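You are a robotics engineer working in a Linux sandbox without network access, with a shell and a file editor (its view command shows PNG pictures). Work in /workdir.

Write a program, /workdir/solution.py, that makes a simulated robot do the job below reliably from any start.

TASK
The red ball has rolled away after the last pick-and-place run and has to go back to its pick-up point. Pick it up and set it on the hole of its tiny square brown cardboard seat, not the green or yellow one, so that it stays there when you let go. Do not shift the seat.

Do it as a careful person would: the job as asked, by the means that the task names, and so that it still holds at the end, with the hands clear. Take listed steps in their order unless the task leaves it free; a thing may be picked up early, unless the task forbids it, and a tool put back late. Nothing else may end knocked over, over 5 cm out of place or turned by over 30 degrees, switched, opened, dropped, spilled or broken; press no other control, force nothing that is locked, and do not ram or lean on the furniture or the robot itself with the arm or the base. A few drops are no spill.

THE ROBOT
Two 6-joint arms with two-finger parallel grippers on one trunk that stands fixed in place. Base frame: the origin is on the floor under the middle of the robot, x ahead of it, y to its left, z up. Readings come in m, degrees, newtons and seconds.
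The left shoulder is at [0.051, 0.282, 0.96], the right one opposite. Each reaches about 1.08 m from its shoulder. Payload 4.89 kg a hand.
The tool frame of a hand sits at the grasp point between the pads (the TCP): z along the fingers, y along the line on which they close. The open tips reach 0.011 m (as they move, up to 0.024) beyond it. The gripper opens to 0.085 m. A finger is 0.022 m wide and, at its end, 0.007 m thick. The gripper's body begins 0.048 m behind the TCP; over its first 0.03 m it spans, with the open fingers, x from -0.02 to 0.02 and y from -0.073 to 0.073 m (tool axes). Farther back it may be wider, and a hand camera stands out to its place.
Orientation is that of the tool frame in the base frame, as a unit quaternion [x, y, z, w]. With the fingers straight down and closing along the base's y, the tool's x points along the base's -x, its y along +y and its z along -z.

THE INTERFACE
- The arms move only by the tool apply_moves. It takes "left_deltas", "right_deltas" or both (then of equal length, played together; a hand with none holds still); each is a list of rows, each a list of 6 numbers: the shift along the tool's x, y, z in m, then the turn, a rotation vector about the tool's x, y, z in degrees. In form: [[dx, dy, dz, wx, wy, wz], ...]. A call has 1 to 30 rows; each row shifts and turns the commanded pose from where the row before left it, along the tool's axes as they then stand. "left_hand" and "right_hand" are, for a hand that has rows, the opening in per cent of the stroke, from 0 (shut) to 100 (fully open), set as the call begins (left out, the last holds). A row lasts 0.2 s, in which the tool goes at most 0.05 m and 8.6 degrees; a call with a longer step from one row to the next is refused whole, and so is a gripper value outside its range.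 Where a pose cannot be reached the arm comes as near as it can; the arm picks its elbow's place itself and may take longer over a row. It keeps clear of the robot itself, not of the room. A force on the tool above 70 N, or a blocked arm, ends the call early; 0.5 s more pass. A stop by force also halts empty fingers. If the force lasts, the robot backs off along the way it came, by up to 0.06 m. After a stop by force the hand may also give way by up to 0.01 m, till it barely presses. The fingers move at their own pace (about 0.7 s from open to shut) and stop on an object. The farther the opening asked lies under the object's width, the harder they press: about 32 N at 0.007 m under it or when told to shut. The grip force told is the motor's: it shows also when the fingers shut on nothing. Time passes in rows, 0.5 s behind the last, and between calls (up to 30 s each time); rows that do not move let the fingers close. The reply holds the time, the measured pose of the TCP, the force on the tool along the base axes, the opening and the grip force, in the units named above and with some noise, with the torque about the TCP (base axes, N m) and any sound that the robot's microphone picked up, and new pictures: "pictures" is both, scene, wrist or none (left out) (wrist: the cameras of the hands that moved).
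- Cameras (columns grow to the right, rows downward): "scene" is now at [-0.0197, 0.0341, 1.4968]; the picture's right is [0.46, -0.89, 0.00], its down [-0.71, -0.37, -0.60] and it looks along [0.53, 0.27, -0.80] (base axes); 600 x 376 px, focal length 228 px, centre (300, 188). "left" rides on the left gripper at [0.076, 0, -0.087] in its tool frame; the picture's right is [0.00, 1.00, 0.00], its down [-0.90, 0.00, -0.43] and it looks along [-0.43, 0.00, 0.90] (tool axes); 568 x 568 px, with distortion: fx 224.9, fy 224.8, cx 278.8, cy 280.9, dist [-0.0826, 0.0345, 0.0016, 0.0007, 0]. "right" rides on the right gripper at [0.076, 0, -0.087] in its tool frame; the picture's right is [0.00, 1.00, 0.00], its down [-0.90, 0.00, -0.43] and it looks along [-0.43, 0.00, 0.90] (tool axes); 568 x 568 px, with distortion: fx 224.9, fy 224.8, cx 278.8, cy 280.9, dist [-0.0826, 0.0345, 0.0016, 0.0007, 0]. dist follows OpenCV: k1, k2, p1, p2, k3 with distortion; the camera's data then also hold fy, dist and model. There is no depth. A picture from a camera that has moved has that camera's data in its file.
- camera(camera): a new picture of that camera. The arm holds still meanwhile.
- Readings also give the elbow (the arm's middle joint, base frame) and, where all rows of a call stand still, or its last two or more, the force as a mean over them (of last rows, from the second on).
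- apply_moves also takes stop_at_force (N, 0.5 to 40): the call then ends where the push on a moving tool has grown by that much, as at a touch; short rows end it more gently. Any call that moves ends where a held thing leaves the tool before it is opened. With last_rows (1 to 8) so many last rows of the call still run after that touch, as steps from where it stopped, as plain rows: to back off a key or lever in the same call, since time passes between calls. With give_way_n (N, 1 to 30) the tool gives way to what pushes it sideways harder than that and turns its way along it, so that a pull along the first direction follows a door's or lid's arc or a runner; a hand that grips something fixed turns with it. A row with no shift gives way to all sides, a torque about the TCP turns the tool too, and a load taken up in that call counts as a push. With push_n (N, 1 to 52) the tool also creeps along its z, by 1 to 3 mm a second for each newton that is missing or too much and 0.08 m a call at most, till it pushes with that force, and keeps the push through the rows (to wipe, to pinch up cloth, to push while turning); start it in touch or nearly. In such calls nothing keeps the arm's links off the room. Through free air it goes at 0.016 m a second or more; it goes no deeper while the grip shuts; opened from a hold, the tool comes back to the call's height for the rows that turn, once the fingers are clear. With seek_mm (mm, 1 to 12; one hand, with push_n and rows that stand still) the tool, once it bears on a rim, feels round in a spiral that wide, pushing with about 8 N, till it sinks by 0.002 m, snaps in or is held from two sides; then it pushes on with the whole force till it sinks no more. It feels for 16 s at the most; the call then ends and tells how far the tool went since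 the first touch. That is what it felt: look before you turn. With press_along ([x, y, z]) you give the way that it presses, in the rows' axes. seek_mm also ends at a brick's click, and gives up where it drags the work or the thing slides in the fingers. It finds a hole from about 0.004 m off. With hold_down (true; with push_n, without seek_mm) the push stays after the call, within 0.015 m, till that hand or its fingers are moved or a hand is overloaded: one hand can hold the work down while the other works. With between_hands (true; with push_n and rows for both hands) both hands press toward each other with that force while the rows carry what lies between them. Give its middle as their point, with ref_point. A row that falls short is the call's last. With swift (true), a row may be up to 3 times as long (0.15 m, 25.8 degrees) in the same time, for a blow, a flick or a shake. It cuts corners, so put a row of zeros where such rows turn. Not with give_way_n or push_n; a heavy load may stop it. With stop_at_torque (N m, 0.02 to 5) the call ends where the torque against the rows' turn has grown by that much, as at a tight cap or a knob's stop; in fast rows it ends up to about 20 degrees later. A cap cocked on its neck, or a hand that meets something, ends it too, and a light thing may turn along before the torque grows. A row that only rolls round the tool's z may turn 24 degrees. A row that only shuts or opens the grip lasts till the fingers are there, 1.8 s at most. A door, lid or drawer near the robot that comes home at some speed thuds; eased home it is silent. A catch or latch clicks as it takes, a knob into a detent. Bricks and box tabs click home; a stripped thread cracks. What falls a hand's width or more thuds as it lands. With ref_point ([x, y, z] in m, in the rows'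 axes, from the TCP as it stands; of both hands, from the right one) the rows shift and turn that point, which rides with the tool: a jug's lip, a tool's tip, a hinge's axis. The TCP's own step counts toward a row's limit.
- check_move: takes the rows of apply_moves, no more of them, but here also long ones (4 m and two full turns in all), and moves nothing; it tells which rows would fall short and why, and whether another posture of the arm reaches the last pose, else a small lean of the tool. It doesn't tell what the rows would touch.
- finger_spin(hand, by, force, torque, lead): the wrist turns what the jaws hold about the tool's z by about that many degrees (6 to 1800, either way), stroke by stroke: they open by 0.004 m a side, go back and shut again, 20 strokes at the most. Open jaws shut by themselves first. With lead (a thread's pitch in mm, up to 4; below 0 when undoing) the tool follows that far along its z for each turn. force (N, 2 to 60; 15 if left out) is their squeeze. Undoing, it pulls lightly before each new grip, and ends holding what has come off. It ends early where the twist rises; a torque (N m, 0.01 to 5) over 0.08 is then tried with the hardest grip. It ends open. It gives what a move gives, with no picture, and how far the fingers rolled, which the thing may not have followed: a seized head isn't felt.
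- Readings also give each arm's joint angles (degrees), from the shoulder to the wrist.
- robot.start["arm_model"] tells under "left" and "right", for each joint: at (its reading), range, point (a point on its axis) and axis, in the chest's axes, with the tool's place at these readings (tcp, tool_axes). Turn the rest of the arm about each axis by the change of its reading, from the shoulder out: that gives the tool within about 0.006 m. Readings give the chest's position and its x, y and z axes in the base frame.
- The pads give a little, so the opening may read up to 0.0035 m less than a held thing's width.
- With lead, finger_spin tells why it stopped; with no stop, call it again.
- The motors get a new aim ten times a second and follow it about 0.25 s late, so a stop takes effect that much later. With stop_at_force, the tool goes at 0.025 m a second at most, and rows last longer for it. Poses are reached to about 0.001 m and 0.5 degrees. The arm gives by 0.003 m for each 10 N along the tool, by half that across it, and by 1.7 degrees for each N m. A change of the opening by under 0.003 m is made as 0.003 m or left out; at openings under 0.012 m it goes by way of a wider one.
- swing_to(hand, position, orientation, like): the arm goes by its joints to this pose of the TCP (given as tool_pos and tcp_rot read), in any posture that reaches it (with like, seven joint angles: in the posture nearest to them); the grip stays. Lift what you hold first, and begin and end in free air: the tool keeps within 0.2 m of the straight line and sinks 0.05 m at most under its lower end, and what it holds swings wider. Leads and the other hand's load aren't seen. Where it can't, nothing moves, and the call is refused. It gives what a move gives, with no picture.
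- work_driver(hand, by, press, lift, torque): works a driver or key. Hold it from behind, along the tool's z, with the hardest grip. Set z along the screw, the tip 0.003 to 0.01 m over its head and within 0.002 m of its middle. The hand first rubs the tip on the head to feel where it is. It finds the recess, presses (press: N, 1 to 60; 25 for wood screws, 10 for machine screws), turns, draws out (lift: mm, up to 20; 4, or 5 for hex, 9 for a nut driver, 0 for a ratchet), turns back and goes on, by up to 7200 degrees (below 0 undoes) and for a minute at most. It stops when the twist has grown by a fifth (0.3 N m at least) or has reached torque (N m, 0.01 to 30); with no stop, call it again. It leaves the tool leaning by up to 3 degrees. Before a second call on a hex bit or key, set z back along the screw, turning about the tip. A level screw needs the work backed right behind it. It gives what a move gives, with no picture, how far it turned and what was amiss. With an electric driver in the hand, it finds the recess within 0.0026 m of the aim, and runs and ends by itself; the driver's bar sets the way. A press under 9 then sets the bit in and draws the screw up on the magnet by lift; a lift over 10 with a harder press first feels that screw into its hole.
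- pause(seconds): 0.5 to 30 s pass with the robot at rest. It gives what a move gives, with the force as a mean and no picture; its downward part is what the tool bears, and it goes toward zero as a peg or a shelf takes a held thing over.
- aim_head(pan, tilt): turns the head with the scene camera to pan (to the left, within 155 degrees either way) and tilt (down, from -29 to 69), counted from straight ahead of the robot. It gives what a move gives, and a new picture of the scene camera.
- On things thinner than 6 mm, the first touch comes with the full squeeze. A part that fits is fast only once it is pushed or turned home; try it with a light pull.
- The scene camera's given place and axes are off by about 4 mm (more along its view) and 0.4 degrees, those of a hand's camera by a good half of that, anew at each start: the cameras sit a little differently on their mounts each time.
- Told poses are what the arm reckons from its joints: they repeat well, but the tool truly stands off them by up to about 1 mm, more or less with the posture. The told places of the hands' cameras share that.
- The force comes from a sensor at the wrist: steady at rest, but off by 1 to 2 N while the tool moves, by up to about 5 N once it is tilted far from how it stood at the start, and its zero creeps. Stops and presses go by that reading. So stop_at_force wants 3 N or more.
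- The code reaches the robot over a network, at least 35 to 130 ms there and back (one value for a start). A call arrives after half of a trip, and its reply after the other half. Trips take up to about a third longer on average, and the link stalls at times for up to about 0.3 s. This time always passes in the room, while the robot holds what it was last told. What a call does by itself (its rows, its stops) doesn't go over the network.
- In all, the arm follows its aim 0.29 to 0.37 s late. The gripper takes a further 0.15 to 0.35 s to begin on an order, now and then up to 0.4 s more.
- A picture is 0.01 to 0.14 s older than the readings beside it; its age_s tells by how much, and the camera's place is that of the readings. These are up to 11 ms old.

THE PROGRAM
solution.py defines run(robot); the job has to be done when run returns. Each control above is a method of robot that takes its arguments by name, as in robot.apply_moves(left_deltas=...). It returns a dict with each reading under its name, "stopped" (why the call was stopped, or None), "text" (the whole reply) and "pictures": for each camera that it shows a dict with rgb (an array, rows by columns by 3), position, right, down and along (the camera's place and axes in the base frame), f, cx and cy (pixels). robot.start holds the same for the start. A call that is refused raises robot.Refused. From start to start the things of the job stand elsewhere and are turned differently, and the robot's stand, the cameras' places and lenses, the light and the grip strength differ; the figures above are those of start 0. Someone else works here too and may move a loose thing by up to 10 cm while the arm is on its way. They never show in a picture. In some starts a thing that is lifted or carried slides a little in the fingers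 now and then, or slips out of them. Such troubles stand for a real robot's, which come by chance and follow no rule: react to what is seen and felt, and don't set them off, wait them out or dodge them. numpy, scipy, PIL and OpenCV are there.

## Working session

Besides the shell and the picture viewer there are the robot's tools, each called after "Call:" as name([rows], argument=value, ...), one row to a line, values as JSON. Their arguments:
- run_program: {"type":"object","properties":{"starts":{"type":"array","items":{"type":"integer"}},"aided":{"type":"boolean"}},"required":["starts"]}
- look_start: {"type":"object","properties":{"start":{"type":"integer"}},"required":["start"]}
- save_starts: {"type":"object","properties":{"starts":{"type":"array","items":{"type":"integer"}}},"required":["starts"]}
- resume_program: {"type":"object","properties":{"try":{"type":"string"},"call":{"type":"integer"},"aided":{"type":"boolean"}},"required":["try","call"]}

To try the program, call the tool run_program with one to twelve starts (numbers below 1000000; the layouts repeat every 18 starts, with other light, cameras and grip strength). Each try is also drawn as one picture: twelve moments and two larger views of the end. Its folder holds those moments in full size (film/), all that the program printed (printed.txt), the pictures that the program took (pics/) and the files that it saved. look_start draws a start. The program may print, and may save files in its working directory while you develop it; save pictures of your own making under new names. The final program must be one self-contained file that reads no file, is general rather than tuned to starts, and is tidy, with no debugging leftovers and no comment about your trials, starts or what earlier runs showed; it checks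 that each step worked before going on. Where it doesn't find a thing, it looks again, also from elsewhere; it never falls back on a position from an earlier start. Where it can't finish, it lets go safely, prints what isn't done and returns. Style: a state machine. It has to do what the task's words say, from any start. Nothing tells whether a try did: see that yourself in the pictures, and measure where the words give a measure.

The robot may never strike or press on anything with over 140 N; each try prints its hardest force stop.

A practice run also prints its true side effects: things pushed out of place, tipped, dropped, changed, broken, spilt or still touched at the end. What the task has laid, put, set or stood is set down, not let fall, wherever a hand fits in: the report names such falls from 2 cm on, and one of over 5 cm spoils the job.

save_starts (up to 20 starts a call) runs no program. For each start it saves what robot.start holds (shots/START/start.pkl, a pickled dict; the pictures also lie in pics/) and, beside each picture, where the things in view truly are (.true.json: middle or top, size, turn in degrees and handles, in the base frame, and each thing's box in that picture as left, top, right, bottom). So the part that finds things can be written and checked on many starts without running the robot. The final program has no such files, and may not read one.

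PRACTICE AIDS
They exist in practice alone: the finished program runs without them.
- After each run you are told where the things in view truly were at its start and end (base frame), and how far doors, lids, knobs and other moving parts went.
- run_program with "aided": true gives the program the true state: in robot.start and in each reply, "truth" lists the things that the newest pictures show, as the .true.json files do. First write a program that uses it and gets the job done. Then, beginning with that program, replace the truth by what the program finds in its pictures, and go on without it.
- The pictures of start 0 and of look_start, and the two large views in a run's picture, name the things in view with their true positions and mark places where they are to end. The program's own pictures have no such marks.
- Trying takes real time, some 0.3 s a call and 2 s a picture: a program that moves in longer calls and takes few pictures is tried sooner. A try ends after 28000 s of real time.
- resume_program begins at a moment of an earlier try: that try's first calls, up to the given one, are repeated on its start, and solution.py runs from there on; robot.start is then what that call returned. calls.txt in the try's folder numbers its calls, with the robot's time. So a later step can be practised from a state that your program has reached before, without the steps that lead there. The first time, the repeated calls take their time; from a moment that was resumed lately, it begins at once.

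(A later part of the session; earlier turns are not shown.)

Call:
run_program(starts=[400,401,402,403,404,405,406,407,408])

```text
start 400: the program ran to its end; ended at 71 s after 42 calls; force stops 0; side effects: none; picture: runs/019_start400/film.png
truly, at the start (base frame, m): red ball middle [0.584, -0.05, 0.766], turned 0.0 degrees; brown ball seat top [0.966, 0.006, 0.757], turned -48.0 degrees; computer mouse middle [0.76, -0.225, 0.766], turned -98.0 degrees; right mouse button middle [0.782, -0.241, 0.774], slid to -0.0 (shut 0.0, open 0.001); mouse wheel middle [0.786, -0.228, 0.773], turned to 0.0 degrees (shut 0.0, open 360.0); left mouse button middle [0.786, -0.215, 0.774], slid to -0.0 (shut 0.0, open 0.001); lamp shade middle [0.676, 0.396, 1.127], turned to -0.0 degrees (shut 0.0, open -35.0); cardboard chute middle [0.705, -0.056, 0.792], turned -90.0 degrees; white power cable middle [0.81, 0.279, 0.753]; cardboard sheet middle [0.833, 0.022, 0.751], turned -92.0 degrees; duct tape roll middle [0.832, -0.044, 0.777], turned -90.0 degrees; three-pin coupler middle [0.914, 0.21, 0.751], turned -50.0 degrees; three-pin plug middle [0.922, 0.201, 0.751], turned 40.0 degrees; white power plug middle [0.934, 0.214, 0.763], turned -125.0 degrees; marker pen middle [0.81, 0.45, 0.759], turned -20.0 degrees; controller board middle [0.977, 0.205, 0.768], turned -35.0 degrees
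truly, at the end (base frame, m): red ball middle [0.966, 0.006, 0.773], turned -9.0 degrees; brown ball seat top [0.966, 0.006, 0.757], turned -48.0 degrees; duct tape roll middle [0.832, -0.044, 0.777], turned -90.0 degrees; cardboard chute middle [0.705, -0.056, 0.792], turned -90.0 degrees; cardboard sheet middle [0.833, 0.022, 0.751], turned -92.0 degrees; binder clip jaw middle [0.955, -0.046, 0.761], turned to -0.0 degrees (shut 0.0, open 28.0); binder clip middle [0.954, -0.046, 0.76], turned -70.0 degrees; white card middle [0.947, -0.043, 0.753], turned -144.0 degrees; brown ball seat middle [0.966, 0.006, 0.755], turned -48.0 degrees; upper clip handle middle [0.983, -0.036, 0.759], turned to -0.0 degrees (shut 0.0, open 145.0); lower clip handle middle [0.983, -0.036, 0.754], turned to 0.0 degrees (shut 0.0, open 176.0); left mouse button middle [0.786, -0.215, 0.774], slid to -0.0 (shut 0.0, open 0.001); monitor screen middle [1.089, -0.006, 0.95], turned to -0.0 degrees (shut 0.0, open 16.0); mouse wheel middle [0.786, -0.228, 0.773], turned to 0.0 degrees (shut 0.0, open 360.0); computer mouse middle [0.76, -0.225, 0.766], turned -98.0 degrees; right mouse button middle [0.782, -0.241, 0.774], slid to -0.0 (shut 0.0, open 0.001)
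truly, parts that move: right mouse button slides from 0 (shut) to 1 (open) mm: -0 at the start, -0 to -0 on the way, -0 at the end; mouse wheel turns from 0 (shut) to 360 (open) degrees: 0 at the start, 0 to 0 on the way, 0 at the end; left mouse button slides from 0 (shut) to 1 (open) mm: -0 at the start, -0 to -0 on the way, -0 at the end; lamp shade turns from 0 (shut) to -35 (open) degrees: -0 at the start, -0 to -0 on the way, -0 at the end; binder clip jaw turns from 0 (shut) to 28 (open) degrees: -0 at the start, -0 to -0 on the way, -0 at the end; upper clip handle turns from 0 (shut) to 145 (open) degrees: 0 at the start, 0 to 0 on the way, -0 at the end; lower clip handle turns from 0 (shut) to 176 (open) degrees: 0 at the start, 0 to 0 on the way, 0 at the end; monitor screen turns from 0 (shut) to 16 (open) degrees: -0 at the start, -0 to -0 on the way, -0 at the end
Done: the red ball rests on the hole of its seat.

start 401: the program ran to its end; ended at 76 s after 42 calls; force stops 0; side effects: none; picture: runs/019_start401/film.png
truly, at the start (base frame, m): red ball middle [0.476, 0.045, 0.766], turned -143.0 degrees; brown ball seat top [0.866, 0.006, 0.757], turned -48.0 degrees; lamp shade middle [0.576, 0.396, 1.127], turned to -0.0 degrees (shut 0.0, open -35.0); cardboard chute middle [0.605, -0.056, 0.792], turned -90.0 degrees; computer mouse middle [0.66, -0.225, 0.766], turned -98.0 degrees; left mouse button middle [0.686, -0.215, 0.774], slid to -0.0 (shut 0.0, open 0.001); right mouse button middle [0.682, -0.241, 0.774], slid to -0.0 (shut 0.0, open 0.001); mouse wheel middle [0.686, -0.228, 0.773], turned to 0.0 degrees (shut 0.0, open 360.0); duct tape roll middle [0.732, -0.044, 0.777], turned -90.0 degrees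; white power cable middle [0.71, 0.279, 0.753]; marker pen middle [0.71, 0.45, 0.759], turned -20.0 degrees; cardboard sheet middle [0.733, 0.023, 0.751], turned -92.0 degrees; cross screwdriver middle [0.565, 0.57, 0.765], turned -87.0 degrees; yellow ball middle [0.65, 0.57, 0.77], turned -90.0 degrees
truly, at the end (base frame, m): red ball middle [0.866, 0.006, 0.773], turned -164.0 degrees; brown ball seat top [0.866, 0.006, 0.757], turned -48.0 degrees; duct tape roll middle [0.732, -0.044, 0.777], turned -90.0 degrees; cardboard chute middle [0.605, -0.056, 0.792], turned -90.0 degrees; cardboard sheet middle [0.733, 0.023, 0.751], turned -92.0 degrees; lamp shade middle [0.576, 0.396, 1.127], turned to -0.0 degrees (shut 0.0, open -35.0); binder clip jaw middle [0.855, -0.046, 0.761], turned to -0.0 degrees (shut 0.0, open 28.0); white card middle [0.847, -0.043, 0.753], turned -144.0 degrees; binder clip middle [0.854, -0.046, 0.76], turned -70.0 degrees; brown ball seat middle [0.866, 0.006, 0.755], turned -48.0 degrees; upper clip handle middle [0.883, -0.036, 0.759], turned to -0.0 degrees (shut 0.0, open 145.0); lower clip handle middle [0.883, -0.036, 0.754], turned to 0.0 degrees (shut 0.0, open 176.0); monitor screen middle [0.989, -0.006, 0.95], turned to -0.0 degrees (shut 0.0, open 16.0); brown jumper wire middle [0.918, 0.16, 0.809]; red jumper wire middle [0.918, 0.164, 0.809]; red jumper wire middle [0.916, 0.135, 0.783]
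truly, parts that move: lamp shade turns from 0 (shut) to -35 (open) degrees: -0 at the start, -0 to -0 on the way, -0 at the end; left mouse button slides from 0 (shut) to 1 (open) mm: -0 at the start, -0 to -0 on the way, -0 at the end; right mouse button slides from 0 (shut) to 1 (open) mm: -0 at the start, -0 to -0 on the way, -0 at the end; mouse wheel turns from 0 (shut) to 360 (open) degrees: 0 at the start, 0 to 0 on the way, 0 at the end; binder clip jaw turns from 0 (shut) to 28 (open) degrees: -0 at the start, -0 to -0 on the way, -0 at the end; monitor screen turns from 0 (shut) to 16 (open) degrees: -0 at the start, -0 to -0 on the way, -0 at the end; upper clip handle turns from 0 (shut) to 145 (open) degrees: 0 at the start, 0 to 0 on the way, -0 at the end; lower clip handle turns from 0 (shut) to 176 (open) degrees: 0 at the start, 0 to 0 on the way, 0 at the end
Done: the red ball rests on the hole of its seat.

start 402: the program ran to its end; ended at 75 s after 43 calls; force stops 0; side effects: none; picture: runs/019_start402/film.png
truly, at the start (base frame, m): red ball middle [0.49, -0.028, 0.766], turned -101.0 degrees; brown ball seat top [0.866, 0.006, 0.757], turned -48.0 degrees; right mouse button middle [0.682, -0.241, 0.774], slid to -0.0 (shut 0.0, open 0.001); mouse wheel middle [0.686, -0.228, 0.773], turned to 0.0 degrees (shut 0.0, open 360.0); left mouse button middle [0.686, -0.215, 0.774], slid to -0.0 (shut 0.0, open 0.001); computer mouse middle [0.66, -0.225, 0.766], turned -98.0 degrees; lamp shade middle [0.576, 0.396, 1.127], turned to -0.0 degrees (shut 0.0, open -35.0); cardboard chute middle [0.605, -0.056, 0.792], turned -90.0 degrees; white power cable middle [0.71, 0.279, 0.753]; cardboard sheet middle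 [0.733, 0.023, 0.751], turned -92.0 degrees; duct tape roll middle [0.732, -0.044, 0.777], turned -90.0 degrees; three-pin coupler middle [0.814, 0.211, 0.751], turned -50.0 degrees; three-pin plug middle [0.822, 0.202, 0.751], turned 40.0 degrees; white power plug middle [0.834, 0.214, 0.763], turned -125.0 degrees; beige computer lid middle [0.927, -0.134, 0.781], turned -112.0 degrees; marker pen middle [0.71, 0.45, 0.759], turned -20.0 degrees
truly, at the end (base frame, m): red ball middle [0.866, 0.006, 0.773], turned -116.0 degrees; brown ball seat top [0.866, 0.006, 0.757], turned -48.0 degrees; duct tape roll middle [0.732, -0.044, 0.777], turned -90.0 degrees; cardboard chute middle [0.605, -0.056, 0.792], turned -90.0 degrees; lamp shade middle [0.576, 0.396, 1.127], turned to -0.0 degrees (shut 0.0, open -35.0); cardboard sheet middle [0.733, 0.023, 0.751], turned -92.0 degrees; binder clip jaw middle [0.855, -0.046, 0.761], turned to -0.0 degrees (shut 0.0, open 28.0); white card middle [0.847, -0.043, 0.753], turned -144.0 degrees; binder clip middle [0.854, -0.046, 0.76], turned -70.0 degrees; brown ball seat middle [0.866, 0.006, 0.755], turned -48.0 degrees; upper clip handle middle [0.883, -0.035, 0.759], turned to -0.0 degrees (shut 0.0, open 145.0); lower clip handle middle [0.883, -0.035, 0.754], turned to 0.0 degrees (shut 0.0, open 176.0); monitor screen middle [0.989, -0.006, 0.95], turned to -0.0 degrees (shut 0.0, open 16.0); left mouse button middle [0.686, -0.215, 0.774], slid to -0.0 (shut 0.0, open 0.001); mouse wheel middle [0.686, -0.228, 0.773], turned to 0.0 degrees (shut 0.0, open 360.0); computer mouse middle [0.66, -0.225, 0.766], turned -98.0 degrees
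truly, parts that move: right mouse button slides from 0 (shut) to 1 (open) mm: -0 at the start, -0 to -0 on the way, -0 at the end; mouse wheel turns from 0 (shut) to 360 (open) degrees: 0 at the start, 0 to 0 on the way, 0 at the end; left mouse button slides from 0 (shut) to 1 (open) mm: -0 at the start, -0 to -0 on the way, -0 at the end; lamp shade turns from 0 (shut) to -35 (open) degrees: -0 at the start, -0 to -0 on the way, -0 at the end; binder clip jaw turns from 0 (shut) to 28 (open) degrees: -0 at the start, -0 to -0 on the way, -0 at the end; upper clip handle turns from 0 (shut) to 145 (open) degrees: 0 at the start, 0 to 0 on the way, -0 at the end; lamp arm turns from 0 (shut) to 30 (open) degrees: -0 at the start, -0 to -0 on the way, -0 at the end; lower clip handle turns from 0 (shut) to 176 (open) degrees: 0 at the start, 0 to 0 on the way, 0 at the end
Done: the red ball rests on the hole of its seat.

start 403: the program ran to its end; ended at 81 s after 46 calls; force stops 0; side effects: none; picture: runs/019_start403/film.png
truly, at the start (base frame, m): red ball middle [0.667, 0.044, 0.766], turned 32.0 degrees; brown ball seat top [1.016, 0.056, 0.757], turned -48.0 degrees; lamp shade middle [0.726, 0.446, 1.127], turned to -0.0 degrees (shut 0.0, open -35.0); computer mouse middle [0.81, -0.175, 0.766], turned -98.0 degrees; right mouse button middle [0.832, -0.191, 0.774], slid to -0.0 (shut 0.0, open 0.001); mouse wheel middle [0.836, -0.178, 0.773], turned to 0.0 degrees (shut 0.0, open 360.0); left mouse button middle [0.836, -0.165, 0.774], slid to -0.0 (shut 0.0, open 0.001); cardboard chute middle [0.755, -0.006, 0.792], turned -90.0 degrees; duct tape roll middle [0.882, 0.006, 0.777], turned -90.0 degrees; white power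 cable middle [0.86, 0.329, 0.753]; marker pen middle [0.86, 0.5, 0.759], turned -20.0 degrees; cross screwdriver middle [0.715, 0.62, 0.765], turned -87.0 degrees; yellow ball middle [0.8, 0.62, 0.77], turned -90.0 degrees; cardboard sheet middle [0.883, 0.072, 0.751], turned -92.0 degrees; yellow ball seat middle [0.8, 0.62, 0.752], turned -70.0 degrees; mouse receiver plug middle [1.05, -0.125, 0.767], turned -22.0 degrees
truly, at the end (base frame, m): red ball middle [1.016, 0.055, 0.773], turned 43.0 degrees; brown ball seat top [1.016, 0.055, 0.757], turned -48.0 degrees; duct tape roll middle [0.882, 0.006, 0.777], turned -90.0 degrees; cardboard chute middle [0.755, -0.006, 0.792], turned -90.0 degrees; cardboard sheet middle [0.883, 0.072, 0.751], turned -92.0 degrees; binder clip jaw middle [1.005, 0.004, 0.761], turned to -0.0 degrees (shut 0.0, open 28.0); white card middle [0.997, 0.007, 0.753], turned -144.0 degrees; binder clip middle [1.004, 0.004, 0.76], turned -70.0 degrees; brown ball seat middle [1.016, 0.055, 0.755], turned -48.0 degrees; upper clip handle middle [1.033, 0.014, 0.759], turned to -0.0 degrees (shut 0.0, open 145.0); lower clip handle middle [1.033, 0.014, 0.754], turned to 0.0 degrees (shut 0.0, open 176.0); monitor screen middle [1.14, 0.044, 0.95], turned to -0.0 degrees (shut 0.0, open 16.0); left mouse button middle [0.836, -0.165, 0.774], slid to -0.0 (shut 0.0, open 0.001); mouse wheel middle [0.836, -0.178, 0.773], turned to 0.0 degrees (shut 0.0, open 360.0); brown jumper wire middle [1.068, 0.21, 0.809]; computer mouse middle [0.81, -0.175, 0.766], turned -98.0 degrees
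truly, parts that move: lamp shade turns from 0 (shut) to -35 (open) degrees: -0 at the start, -0 to -0 on the way, -0 at the end; right mouse button slides from 0 (shut) to 1 (open) mm: -0 at the start, -0 to -0 on the way, -0 at the end; mouse wheel turns from 0 (shut) to 360 (open) degrees: 0 at the start, 0 to 0 on the way, 0 at the end; left mouse button slides from 0 (shut) to 1 (open) mm: -0 at the start, -0 to -0 on the way, -0 at the end; binder clip jaw turns from 0 (shut) to 28 (open) degrees: -0 at the start, -0 to -0 on the way, -0 at the end; upper clip handle turns from 0 (shut) to 145 (open) degrees: 0 at the start, 0 to 0 on the way, -0 at the end; lower clip handle turns from 0 (shut) to 176 (open) degrees: 0 at the start, 0 to 0 on the way, 0 at the end; monitor screen turns from 0 (shut) to 16 (open) degrees: -0 at the start, -0 to -0 on the way, -0 at the end
Done: the red ball rests on the hole of its seat.

start 404: the program ran to its end; ended at 71 s after 42 calls; force stops 0; side effects: none; picture: runs/019_start404/film.png
truly, at the start (base frame, m): red ball middle [0.531, 0.039, 0.766], turned 29.0 degrees; brown ball seat top [0.916, 0.106, 0.757], turned -48.0 degrees; right mouse button middle [0.732, -0.141, 0.774], slid to -0.0 (shut 0.0, open 0.001); computer mouse middle [0.71, -0.125, 0.766], turned -98.0 degrees; mouse wheel middle [0.736, -0.128, 0.773], turned to 0.0 degrees (shut 0.0, open 360.0); left mouse button middle [0.736, -0.115, 0.774], slid to -0.0 (shut 0.0, open 0.001); cardboard chute middle [0.655, 0.044, 0.792], turned -90.0 degrees; lamp shade middle [0.626, 0.496, 1.127], turned to -0.0 degrees (shut 0.0, open -35.0); duct tape roll middle [0.782, 0.056, 0.777], turned -90.0 degrees; cardboard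 sheet middle [0.783, 0.123, 0.751], turned -92.0 degrees; white power cable middle [0.76, 0.379, 0.753]; mouse receiver plug middle [0.95, -0.075, 0.767], turned -22.0 degrees; white card middle [0.897, 0.057, 0.753], turned -144.0 degrees; beige computer lid middle [0.976, -0.035, 0.781], turned -112.0 degrees; monitor power button middle [1.015, -0.06, 0.834], slid to -0.0 (shut 0.0, open 0.002); green mini computer middle [0.976, -0.035, 0.763], turned -112.0 degrees
truly, at the end (base frame, m): red ball middle [0.916, 0.106, 0.773], turned 16.0 degrees; brown ball seat top [0.916, 0.106, 0.757], turned -48.0 degrees; duct tape roll middle [0.782, 0.056, 0.777], turned -90.0 degrees; cardboard chute middle [0.655, 0.044, 0.792], turned -90.0 degrees; cardboard sheet middle [0.783, 0.123, 0.751], turned -92.0 degrees; binder clip jaw middle [0.905, 0.054, 0.761], turned to -0.0 degrees (shut 0.0, open 28.0); binder clip middle [0.904, 0.054, 0.76], turned -70.0 degrees; white card middle [0.897, 0.057, 0.753], turned -144.0 degrees; brown ball seat middle [0.916, 0.106, 0.755], turned -48.0 degrees; upper clip handle middle [0.933, 0.064, 0.759], turned to -0.0 degrees (shut 0.0, open 145.0); lower clip handle middle [0.933, 0.064, 0.754], turned to 0.0 degrees (shut 0.0, open 176.0); left mouse button middle [0.736, -0.115, 0.774], slid to -0.0 (shut 0.0, open 0.001); monitor screen middle [1.04, 0.094, 0.95], turned to -0.0 degrees (shut 0.0, open 16.0); mouse wheel middle [0.736, -0.128, 0.773], turned to 0.0 degrees (shut 0.0, open 360.0); computer mouse middle [0.71, -0.125, 0.766], turned -98.0 degrees; right mouse button middle [0.732, -0.141, 0.774], slid to -0.0 (shut 0.0, open 0.001)
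truly, parts that move: right mouse button slides from 0 (shut) to 1 (open) mm: -0 at the start, -0 to -0 on the way, -0 at the end; mouse wheel turns from 0 (shut) to 360 (open) degrees: 0 at the start, 0 to 0 on the way, 0 at the end; left mouse button slides from 0 (shut) to 1 (open) mm: -0 at the start, -0 to -0 on the way, -0 at the end; lamp shade turns from 0 (shut) to -35 (open) degrees: -0 at the start, -0 to -0 on the way, -0 at the end; monitor power button slides from 0 (shut) to 2 (open) mm: -0 at the start, -0 to -0 on the way, -0 at the end; binder clip jaw turns from 0 (shut) to 28 (open) degrees: -0 at the start, -0 to -0 on the way, -0 at the end; upper clip handle turns from 0 (shut) to 145 (open) degrees: 0 at the start, 0 to 0 on the way, -0 at the end; lower clip handle turns from 0 (shut) to 176 (open) degrees: 0 at the start, 0 to 0 on the way, 0 at the end
Done: the red ball rests on the hole of its seat.

start 405: the program ran to its end; ended at 75 s after 44 calls; force stops 0; side effects: none; picture: runs/019_start405/film.png
truly, at the start (base frame, m): red ball middle [0.513, -0.174, 0.766], turned -149.0 degrees; brown ball seat top [0.866, -0.094, 0.757], turned -48.0 degrees; lamp shade middle [0.576, 0.296, 1.127], turned to -0.0 degrees (shut 0.0, open -35.0); right mouse button middle [0.682, -0.341, 0.774], slid to -0.0 (shut 0.0, open 0.001); mouse wheel middle [0.686, -0.328, 0.773], turned to 0.0 degrees (shut 0.0, open 360.0); left mouse button middle [0.686, -0.315, 0.774], slid to -0.0 (shut 0.0, open 0.001); computer mouse middle [0.66, -0.325, 0.766], turned -98.0 degrees; white power cable middle [0.71, 0.179, 0.753]; cardboard chute middle [0.605, -0.156, 0.792], turned -90.0 degrees; lamp arm middle [0.743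, 0.391, 1.189], turned to -0.0 degrees (shut 0.0, open 30.0); duct tape roll middle [0.732, -0.144, 0.777], turned -90.0 degrees; mouse receiver plug middle [0.9, -0.275, 0.767], turned -22.0 degrees; marker pen middle [0.71, 0.35, 0.759], turned -20.0 degrees; monitor power button middle [0.965, -0.26, 0.834], slid to -0.0 (shut 0.0, open 0.002)
truly, at the end (base frame, m): red ball middle [0.866, -0.094, 0.773], turned -156.0 degrees; brown ball seat top [0.866, -0.094, 0.757], turned -48.0 degrees; duct tape roll middle [0.732, -0.144, 0.777], turned -90.0 degrees; cardboard chute middle [0.605, -0.156, 0.792], turned -90.0 degrees; lamp shade middle [0.576, 0.296, 1.127], turned to -0.0 degrees (shut 0.0, open -35.0); cardboard sheet middle [0.733, -0.077, 0.751], turned -92.0 degrees; binder clip jaw middle [0.855, -0.146, 0.761], turned to -0.0 degrees (shut 0.0, open 28.0); binder clip middle [0.854, -0.146, 0.76], turned -70.0 degrees; white card middle [0.847, -0.143, 0.753], turned -144.0 degrees; brown ball seat middle [0.866, -0.094, 0.755], turned -48.0 degrees; upper clip handle middle [0.883, -0.135, 0.759], turned to -0.0 degrees (shut 0.0, open 145.0); left mouse button middle [0.686, -0.315, 0.774], slid to -0.0 (shut 0.0, open 0.001); lower clip handle middle [0.883, -0.135, 0.754], turned to 0.0 degrees (shut 0.0, open 176.0); monitor screen middle [0.989, -0.106, 0.95], turned to -0.0 degrees (shut 0.0, open 16.0); mouse wheel middle [0.686, -0.328, 0.773], turned to 0.0 degrees (shut 0.0, open 360.0); computer mouse middle [0.66, -0.325, 0.766], turned -98.0 degrees
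truly, parts that move: lamp shade turns from 0 (shut) to -35 (open) degrees: -0 at the start, -0 to -0 on the way, -0 at the end; right mouse button slides from 0 (shut) to 1 (open) mm: -0 at the start, -0 to -0 on the way, -0 at the end; mouse wheel turns from 0 (shut) to 360 (open) degrees: 0 at the start, 0 to 0 on the way, 0 at the end; left mouse button slides from 0 (shut) to 1 (open) mm: -0 at the start, -0 to -0 on the way, -0 at the end; lamp arm turns from 0 (shut) to 30 (open) degrees: -0 at the start, -0 to -0 on the way, -0 at the end; monitor power button slides from 0 (shut) to 2 (open) mm: -0 at the start, -0 to -0 on the way, -0 at the end; binder clip jaw turns from 0 (shut) to 28 (open) degrees: -0 at the start, -0 to -0 on the way, -0 at the end; upper clip handle turns from 0 (shut) to 145 (open) degrees: 0 at the start, 0 to 0 on the way, -0 at the end
Done: the red ball rests on the hole of its seat.

start 406: the program ran to its end; ended at 71 s after 42 calls; force stops 0; side effects: none; picture: runs/019_start406/film.png
truly, at the start (base frame, m): red ball middle [0.565, -0.131, 0.766], turned -166.0 degrees; brown ball seat top [0.966, -0.044, 0.757], turned -48.0 degrees; lamp shade middle [0.676, 0.346, 1.127], turned to -0.0 degrees (shut 0.0, open -35.0); right mouse button middle [0.782, -0.291, 0.774], slid to -0.0 (shut 0.0, open 0.001); mouse wheel middle [0.786, -0.278, 0.773], turned to 0.0 degrees (shut 0.0, open 360.0); computer mouse middle [0.76, -0.275, 0.766], turned -98.0 degrees; left mouse button middle [0.786, -0.265, 0.774], slid to -0.0 (shut 0.0, open 0.001); cardboard chute middle [0.705, -0.106, 0.792], turned -90.0 degrees; white power cable middle [0.81, 0.229, 0.753]; duct tape roll middle [0.832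, -0.094, 0.777], turned -90.0 degrees; marker pen middle [0.81, 0.4, 0.759], turned -20.0 degrees; cross screwdriver middle [0.665, 0.52, 0.765], turned -87.0 degrees; mouse receiver plug middle [1.0, -0.225, 0.767], turned -22.0 degrees
truly, at the end (base frame, m): red ball middle [0.966, -0.044, 0.773], turned -173.0 degrees; brown ball seat top [0.966, -0.044, 0.757], turned -48.0 degrees; duct tape roll middle [0.832, -0.094, 0.777], turned -90.0 degrees; cardboard chute middle [0.705, -0.106, 0.792], turned -90.0 degrees; cardboard sheet middle [0.833, -0.028, 0.751], turned -92.0 degrees; binder clip jaw middle [0.955, -0.096, 0.761], turned to -0.0 degrees (shut 0.0, open 28.0); binder clip middle [0.954, -0.096, 0.76], turned -70.0 degrees; white card middle [0.947, -0.093, 0.753], turned -144.0 degrees; brown ball seat middle [0.966, -0.044, 0.755], turned -48.0 degrees; upper clip handle middle [0.983, -0.086, 0.759], turned to -0.0 degrees (shut 0.0, open 145.0); left mouse button middle [0.786, -0.265, 0.774], slid to -0.0 (shut 0.0, open 0.001); lower clip handle middle [0.983, -0.086, 0.754], turned to 0.0 degrees (shut 0.0, open 176.0); mouse wheel middle [0.786, -0.278, 0.773], turned to 0.0 degrees (shut 0.0, open 360.0); monitor screen middle [1.089, -0.056, 0.95], turned to -0.0 degrees (shut 0.0, open 16.0); computer mouse middle [0.76, -0.275, 0.766], turned -98.0 degrees; right mouse button middle [0.782, -0.291, 0.774], slid to -0.0 (shut 0.0, open 0.001)
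truly, parts that move: lamp shade turns from 0 (shut) to -35 (open) degrees: -0 at the start, -0 to -0 on the way, -0 at the end; right mouse button slides from 0 (shut) to 1 (open) mm: -0 at the start, -0 to -0 on the way, -0 at the end; mouse wheel turns from 0 (shut) to 360 (open) degrees: 0 at the start, 0 to 0 on the way, 0 at the end; left mouse button slides from 0 (shut) to 1 (open) mm: -0 at the start, -0 to -0 on the way, -0 at the end; binder clip jaw turns from 0 (shut) to 28 (open) degrees: -0 at the start, -0 to -0 on the way, -0 at the end; upper clip handle turns from 0 (shut) to 145 (open) degrees: 0 at the start, 0 to 0 on the way, -0 at the end; lower clip handle turns from 0 (shut) to 176 (open) degrees: 0 at the start, 0 to 0 on the way, 0 at the end; monitor screen turns from 0 (shut) to 16 (open) degrees: -0 at the start, -0 to -0 on the way, -0 at the end
Done: the red ball rests on the hole of its seat.

start 407: the program ran to its end; ended at 74 s after 44 calls; force stops 0; side effects: none; picture: runs/019_start407/film.png
truly, at the start (base frame, m): red ball middle [0.527, -0.002, 0.766], turned -20.0 degrees; brown ball seat top [0.916, 0.006, 0.757], turned -48.0 degrees; lamp shade middle [0.626, 0.396, 1.127], turned to -0.0 degrees (shut 0.0, open -35.0); right mouse button middle [0.732, -0.241, 0.774], slid to -0.0 (shut 0.0, open 0.001); mouse wheel middle [0.736, -0.228, 0.773], turned to 0.0 degrees (shut 0.0, open 360.0); computer mouse middle [0.71, -0.225, 0.766], turned -98.0 degrees; left mouse button middle [0.736, -0.215, 0.774], slid to -0.0 (shut 0.0, open 0.001); white power cable middle [0.76, 0.279, 0.753]; cardboard chute middle [0.655, -0.056, 0.792], turned -90.0 degrees; marker pen middle [0.76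, 0.45, 0.759], turned -20.0 degrees; duct tape roll middle [0.782, -0.044, 0.777], turned -90.0 degrees; cardboard sheet middle [0.783, 0.023, 0.751], turned -92.0 degrees; three-pin coupler middle [0.864, 0.21, 0.751], turned -50.0 degrees; three-pin plug middle [0.872, 0.201, 0.751], turned 40.0 degrees; white power plug middle [0.884, 0.214, 0.763], turned -125.0 degrees; lamp arm middle [0.793, 0.491, 1.189], turned to -0.0 degrees (shut 0.0, open 30.0)
truly, at the end (base frame, m): red ball middle [0.916, 0.006, 0.773], turned -36.0 degrees; brown ball seat top [0.916, 0.006, 0.757], turned -48.0 degrees; duct tape roll middle [0.782, -0.044, 0.777], turned -90.0 degrees; cardboard chute middle [0.655, -0.056, 0.792], turned -90.0 degrees; cardboard sheet middle [0.783, 0.023, 0.751], turned -92.0 degrees; binder clip jaw middle [0.905, -0.046, 0.761], turned to -0.0 degrees (shut 0.0, open 28.0); white card middle [0.897, -0.043, 0.753], turned -144.0 degrees; binder clip middle [0.904, -0.046, 0.76], turned -70.0 degrees; lamp shade middle [0.626, 0.396, 1.127], turned to -0.0 degrees (shut 0.0, open -35.0); brown ball seat middle [0.916, 0.006, 0.755], turned -48.0 degrees; upper clip handle middle [0.933, -0.036, 0.759], turned to -0.0 degrees (shut 0.0, open 145.0); lower clip handle middle [0.933, -0.036, 0.754], turned to 0.0 degrees (shut 0.0, open 176.0); monitor screen middle [1.039, -0.006, 0.95], turned to -0.0 degrees (shut 0.0, open 16.0); left mouse button middle [0.736, -0.215, 0.774], slid to -0.0 (shut 0.0, open 0.001); mouse wheel middle [0.736, -0.228, 0.773], turned to 0.0 degrees (shut 0.0, open 360.0); brown jumper wire middle [0.968, 0.16, 0.809]
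truly, parts that move: lamp shade turns from 0 (shut) to -35 (open) degrees: -0 at the start, -0 to -0 on the way, -0 at the end; right mouse button slides from 0 (shut) to 1 (open) mm: -0 at the start, -0 to -0 on the way, -0 at the end; mouse wheel turns from 0 (shut) to 360 (open) degrees: 0 at the start, 0 to 0 on the way, 0 at the end; left mouse button slides from 0 (shut) to 1 (open) mm: -0 at the start, -0 to -0 on the way, -0 at the end; lamp arm turns from 0 (shut) to 30 (open) degrees: -0 at the start, -0 to -0 on the way, -0 at the end; monitor power button slides from 0 (shut) to 2 (open) mm: -0 at the start, -0 to -0 on the way, -0 at the end; binder clip jaw turns from 0 (shut) to 28 (open) degrees: -0 at the start, -0 to -0 on the way, -0 at the end; upper clip handle turns from 0 (shut) to 145 (open) degrees: 0 at the start, 0 to 0 on the way, -0 at the end
Done: the red ball rests on the hole of its seat.

start 408: the program ran to its end; ended at 78 s after 43 calls; force stops 0; side effects: none; picture: runs/019_start408/film.png
truly, at the start (base frame, m): red ball middle [0.526, 0.066, 0.766], turned 33.0 degrees; brown ball seat top [0.916, 0.106, 0.757], turned -48.0 degrees; lamp shade middle [0.626, 0.496, 1.127], turned to -0.0 degrees (shut 0.0, open -35.0); right mouse button middle [0.732, -0.141, 0.774], slid to -0.0 (shut 0.0, open 0.001); mouse wheel middle [0.736, -0.128, 0.773], turned to 0.0 degrees (shut 0.0, open 360.0); computer mouse middle [0.71, -0.125, 0.766], turned -98.0 degrees; left mouse button middle [0.736, -0.115, 0.774], slid to -0.0 (shut 0.0, open 0.001); white power cable middle [0.76, 0.379, 0.753]; three-pin coupler middle [0.864, 0.31, 0.751], turned -50.0 degrees; white power plug middle [0.884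, 0.314, 0.763], turned -125.0 degrees; three-pin plug middle [0.872, 0.301, 0.751], turned 40.0 degrees; marker pen middle [0.76, 0.55, 0.759], turned -20.0 degrees; cardboard sheet middle [0.783, 0.123, 0.751], turned -92.0 degrees; cardboard chute middle [0.655, 0.044, 0.792], turned -90.0 degrees; controller board middle [0.927, 0.305, 0.768], turned -35.0 degrees; red jumper wire middle [0.968, 0.264, 0.809]
truly, at the end (base frame, m): red ball middle [0.916, 0.106, 0.773], turned 18.0 degrees; brown ball seat top [0.916, 0.106, 0.757], turned -48.0 degrees; duct tape roll middle [0.782, 0.056, 0.777], turned -90.0 degrees; cardboard chute middle [0.655, 0.044, 0.792], turned -90.0 degrees; cardboard sheet middle [0.783, 0.123, 0.751], turned -92.0 degrees; binder clip jaw middle [0.905, 0.054, 0.761], turned to -0.0 degrees (shut 0.0, open 28.0); binder clip middle [0.904, 0.054, 0.76], turned -70.0 degrees; white card middle [0.897, 0.057, 0.753], turned -144.0 degrees; brown ball seat middle [0.916, 0.106, 0.755], turned -48.0 degrees; upper clip handle middle [0.933, 0.064, 0.759], turned to -0.0 degrees (shut 0.0, open 145.0); lower clip handle middle [0.933, 0.064, 0.754], turned to 0.0 degrees (shut 0.0, open 176.0); monitor screen middle [1.04, 0.094, 0.95], turned to -0.0 degrees (shut 0.0, open 16.0); left mouse button middle [0.736, -0.115, 0.774], slid to -0.0 (shut 0.0, open 0.001); mouse wheel middle [0.736, -0.128, 0.773], turned to 0.0 degrees (shut 0.0, open 360.0); lamp shade middle [0.626, 0.496, 1.127], turned to -0.0 degrees (shut 0.0, open -35.0); computer mouse middle [0.71, -0.125, 0.766], turned -98.0 degrees
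truly, parts that move: lamp shade turns from 0 (shut) to -35 (open) degrees: -0 at the start, -0 to -0 on the way, -0 at the end; right mouse button slides from 0 (shut) to 1 (open) mm: -0 at the start, -0 to -0 on the way, -0 at the end; mouse wheel turns from 0 (shut) to 360 (open) degrees: 0 at the start, 0 to 0 on the way, 0 at the end; left mouse button slides from 0 (shut) to 1 (open) mm: -0 at the start, -0 to -0 on the way, -0 at the end; lamp arm turns from 0 (shut) to 30 (open) degrees: -0 at the start, -0 to -0 on the way, -0 at the end; binder clip jaw turns from 0 (shut) to 28 (open) degrees: -0 at the start, -0 to -0 on the way, -0 at the end; upper clip handle turns from 0 (shut) to 145 (open) degrees: 0 at the start, 0 to 0 on the way, -0 at the end; lower clip handle turns from 0 (shut) to 176 (open) degrees: 0 at the start, 0 to 0 on the way, 0 at the end
Done: the red ball rests on the hole of its seat.
```

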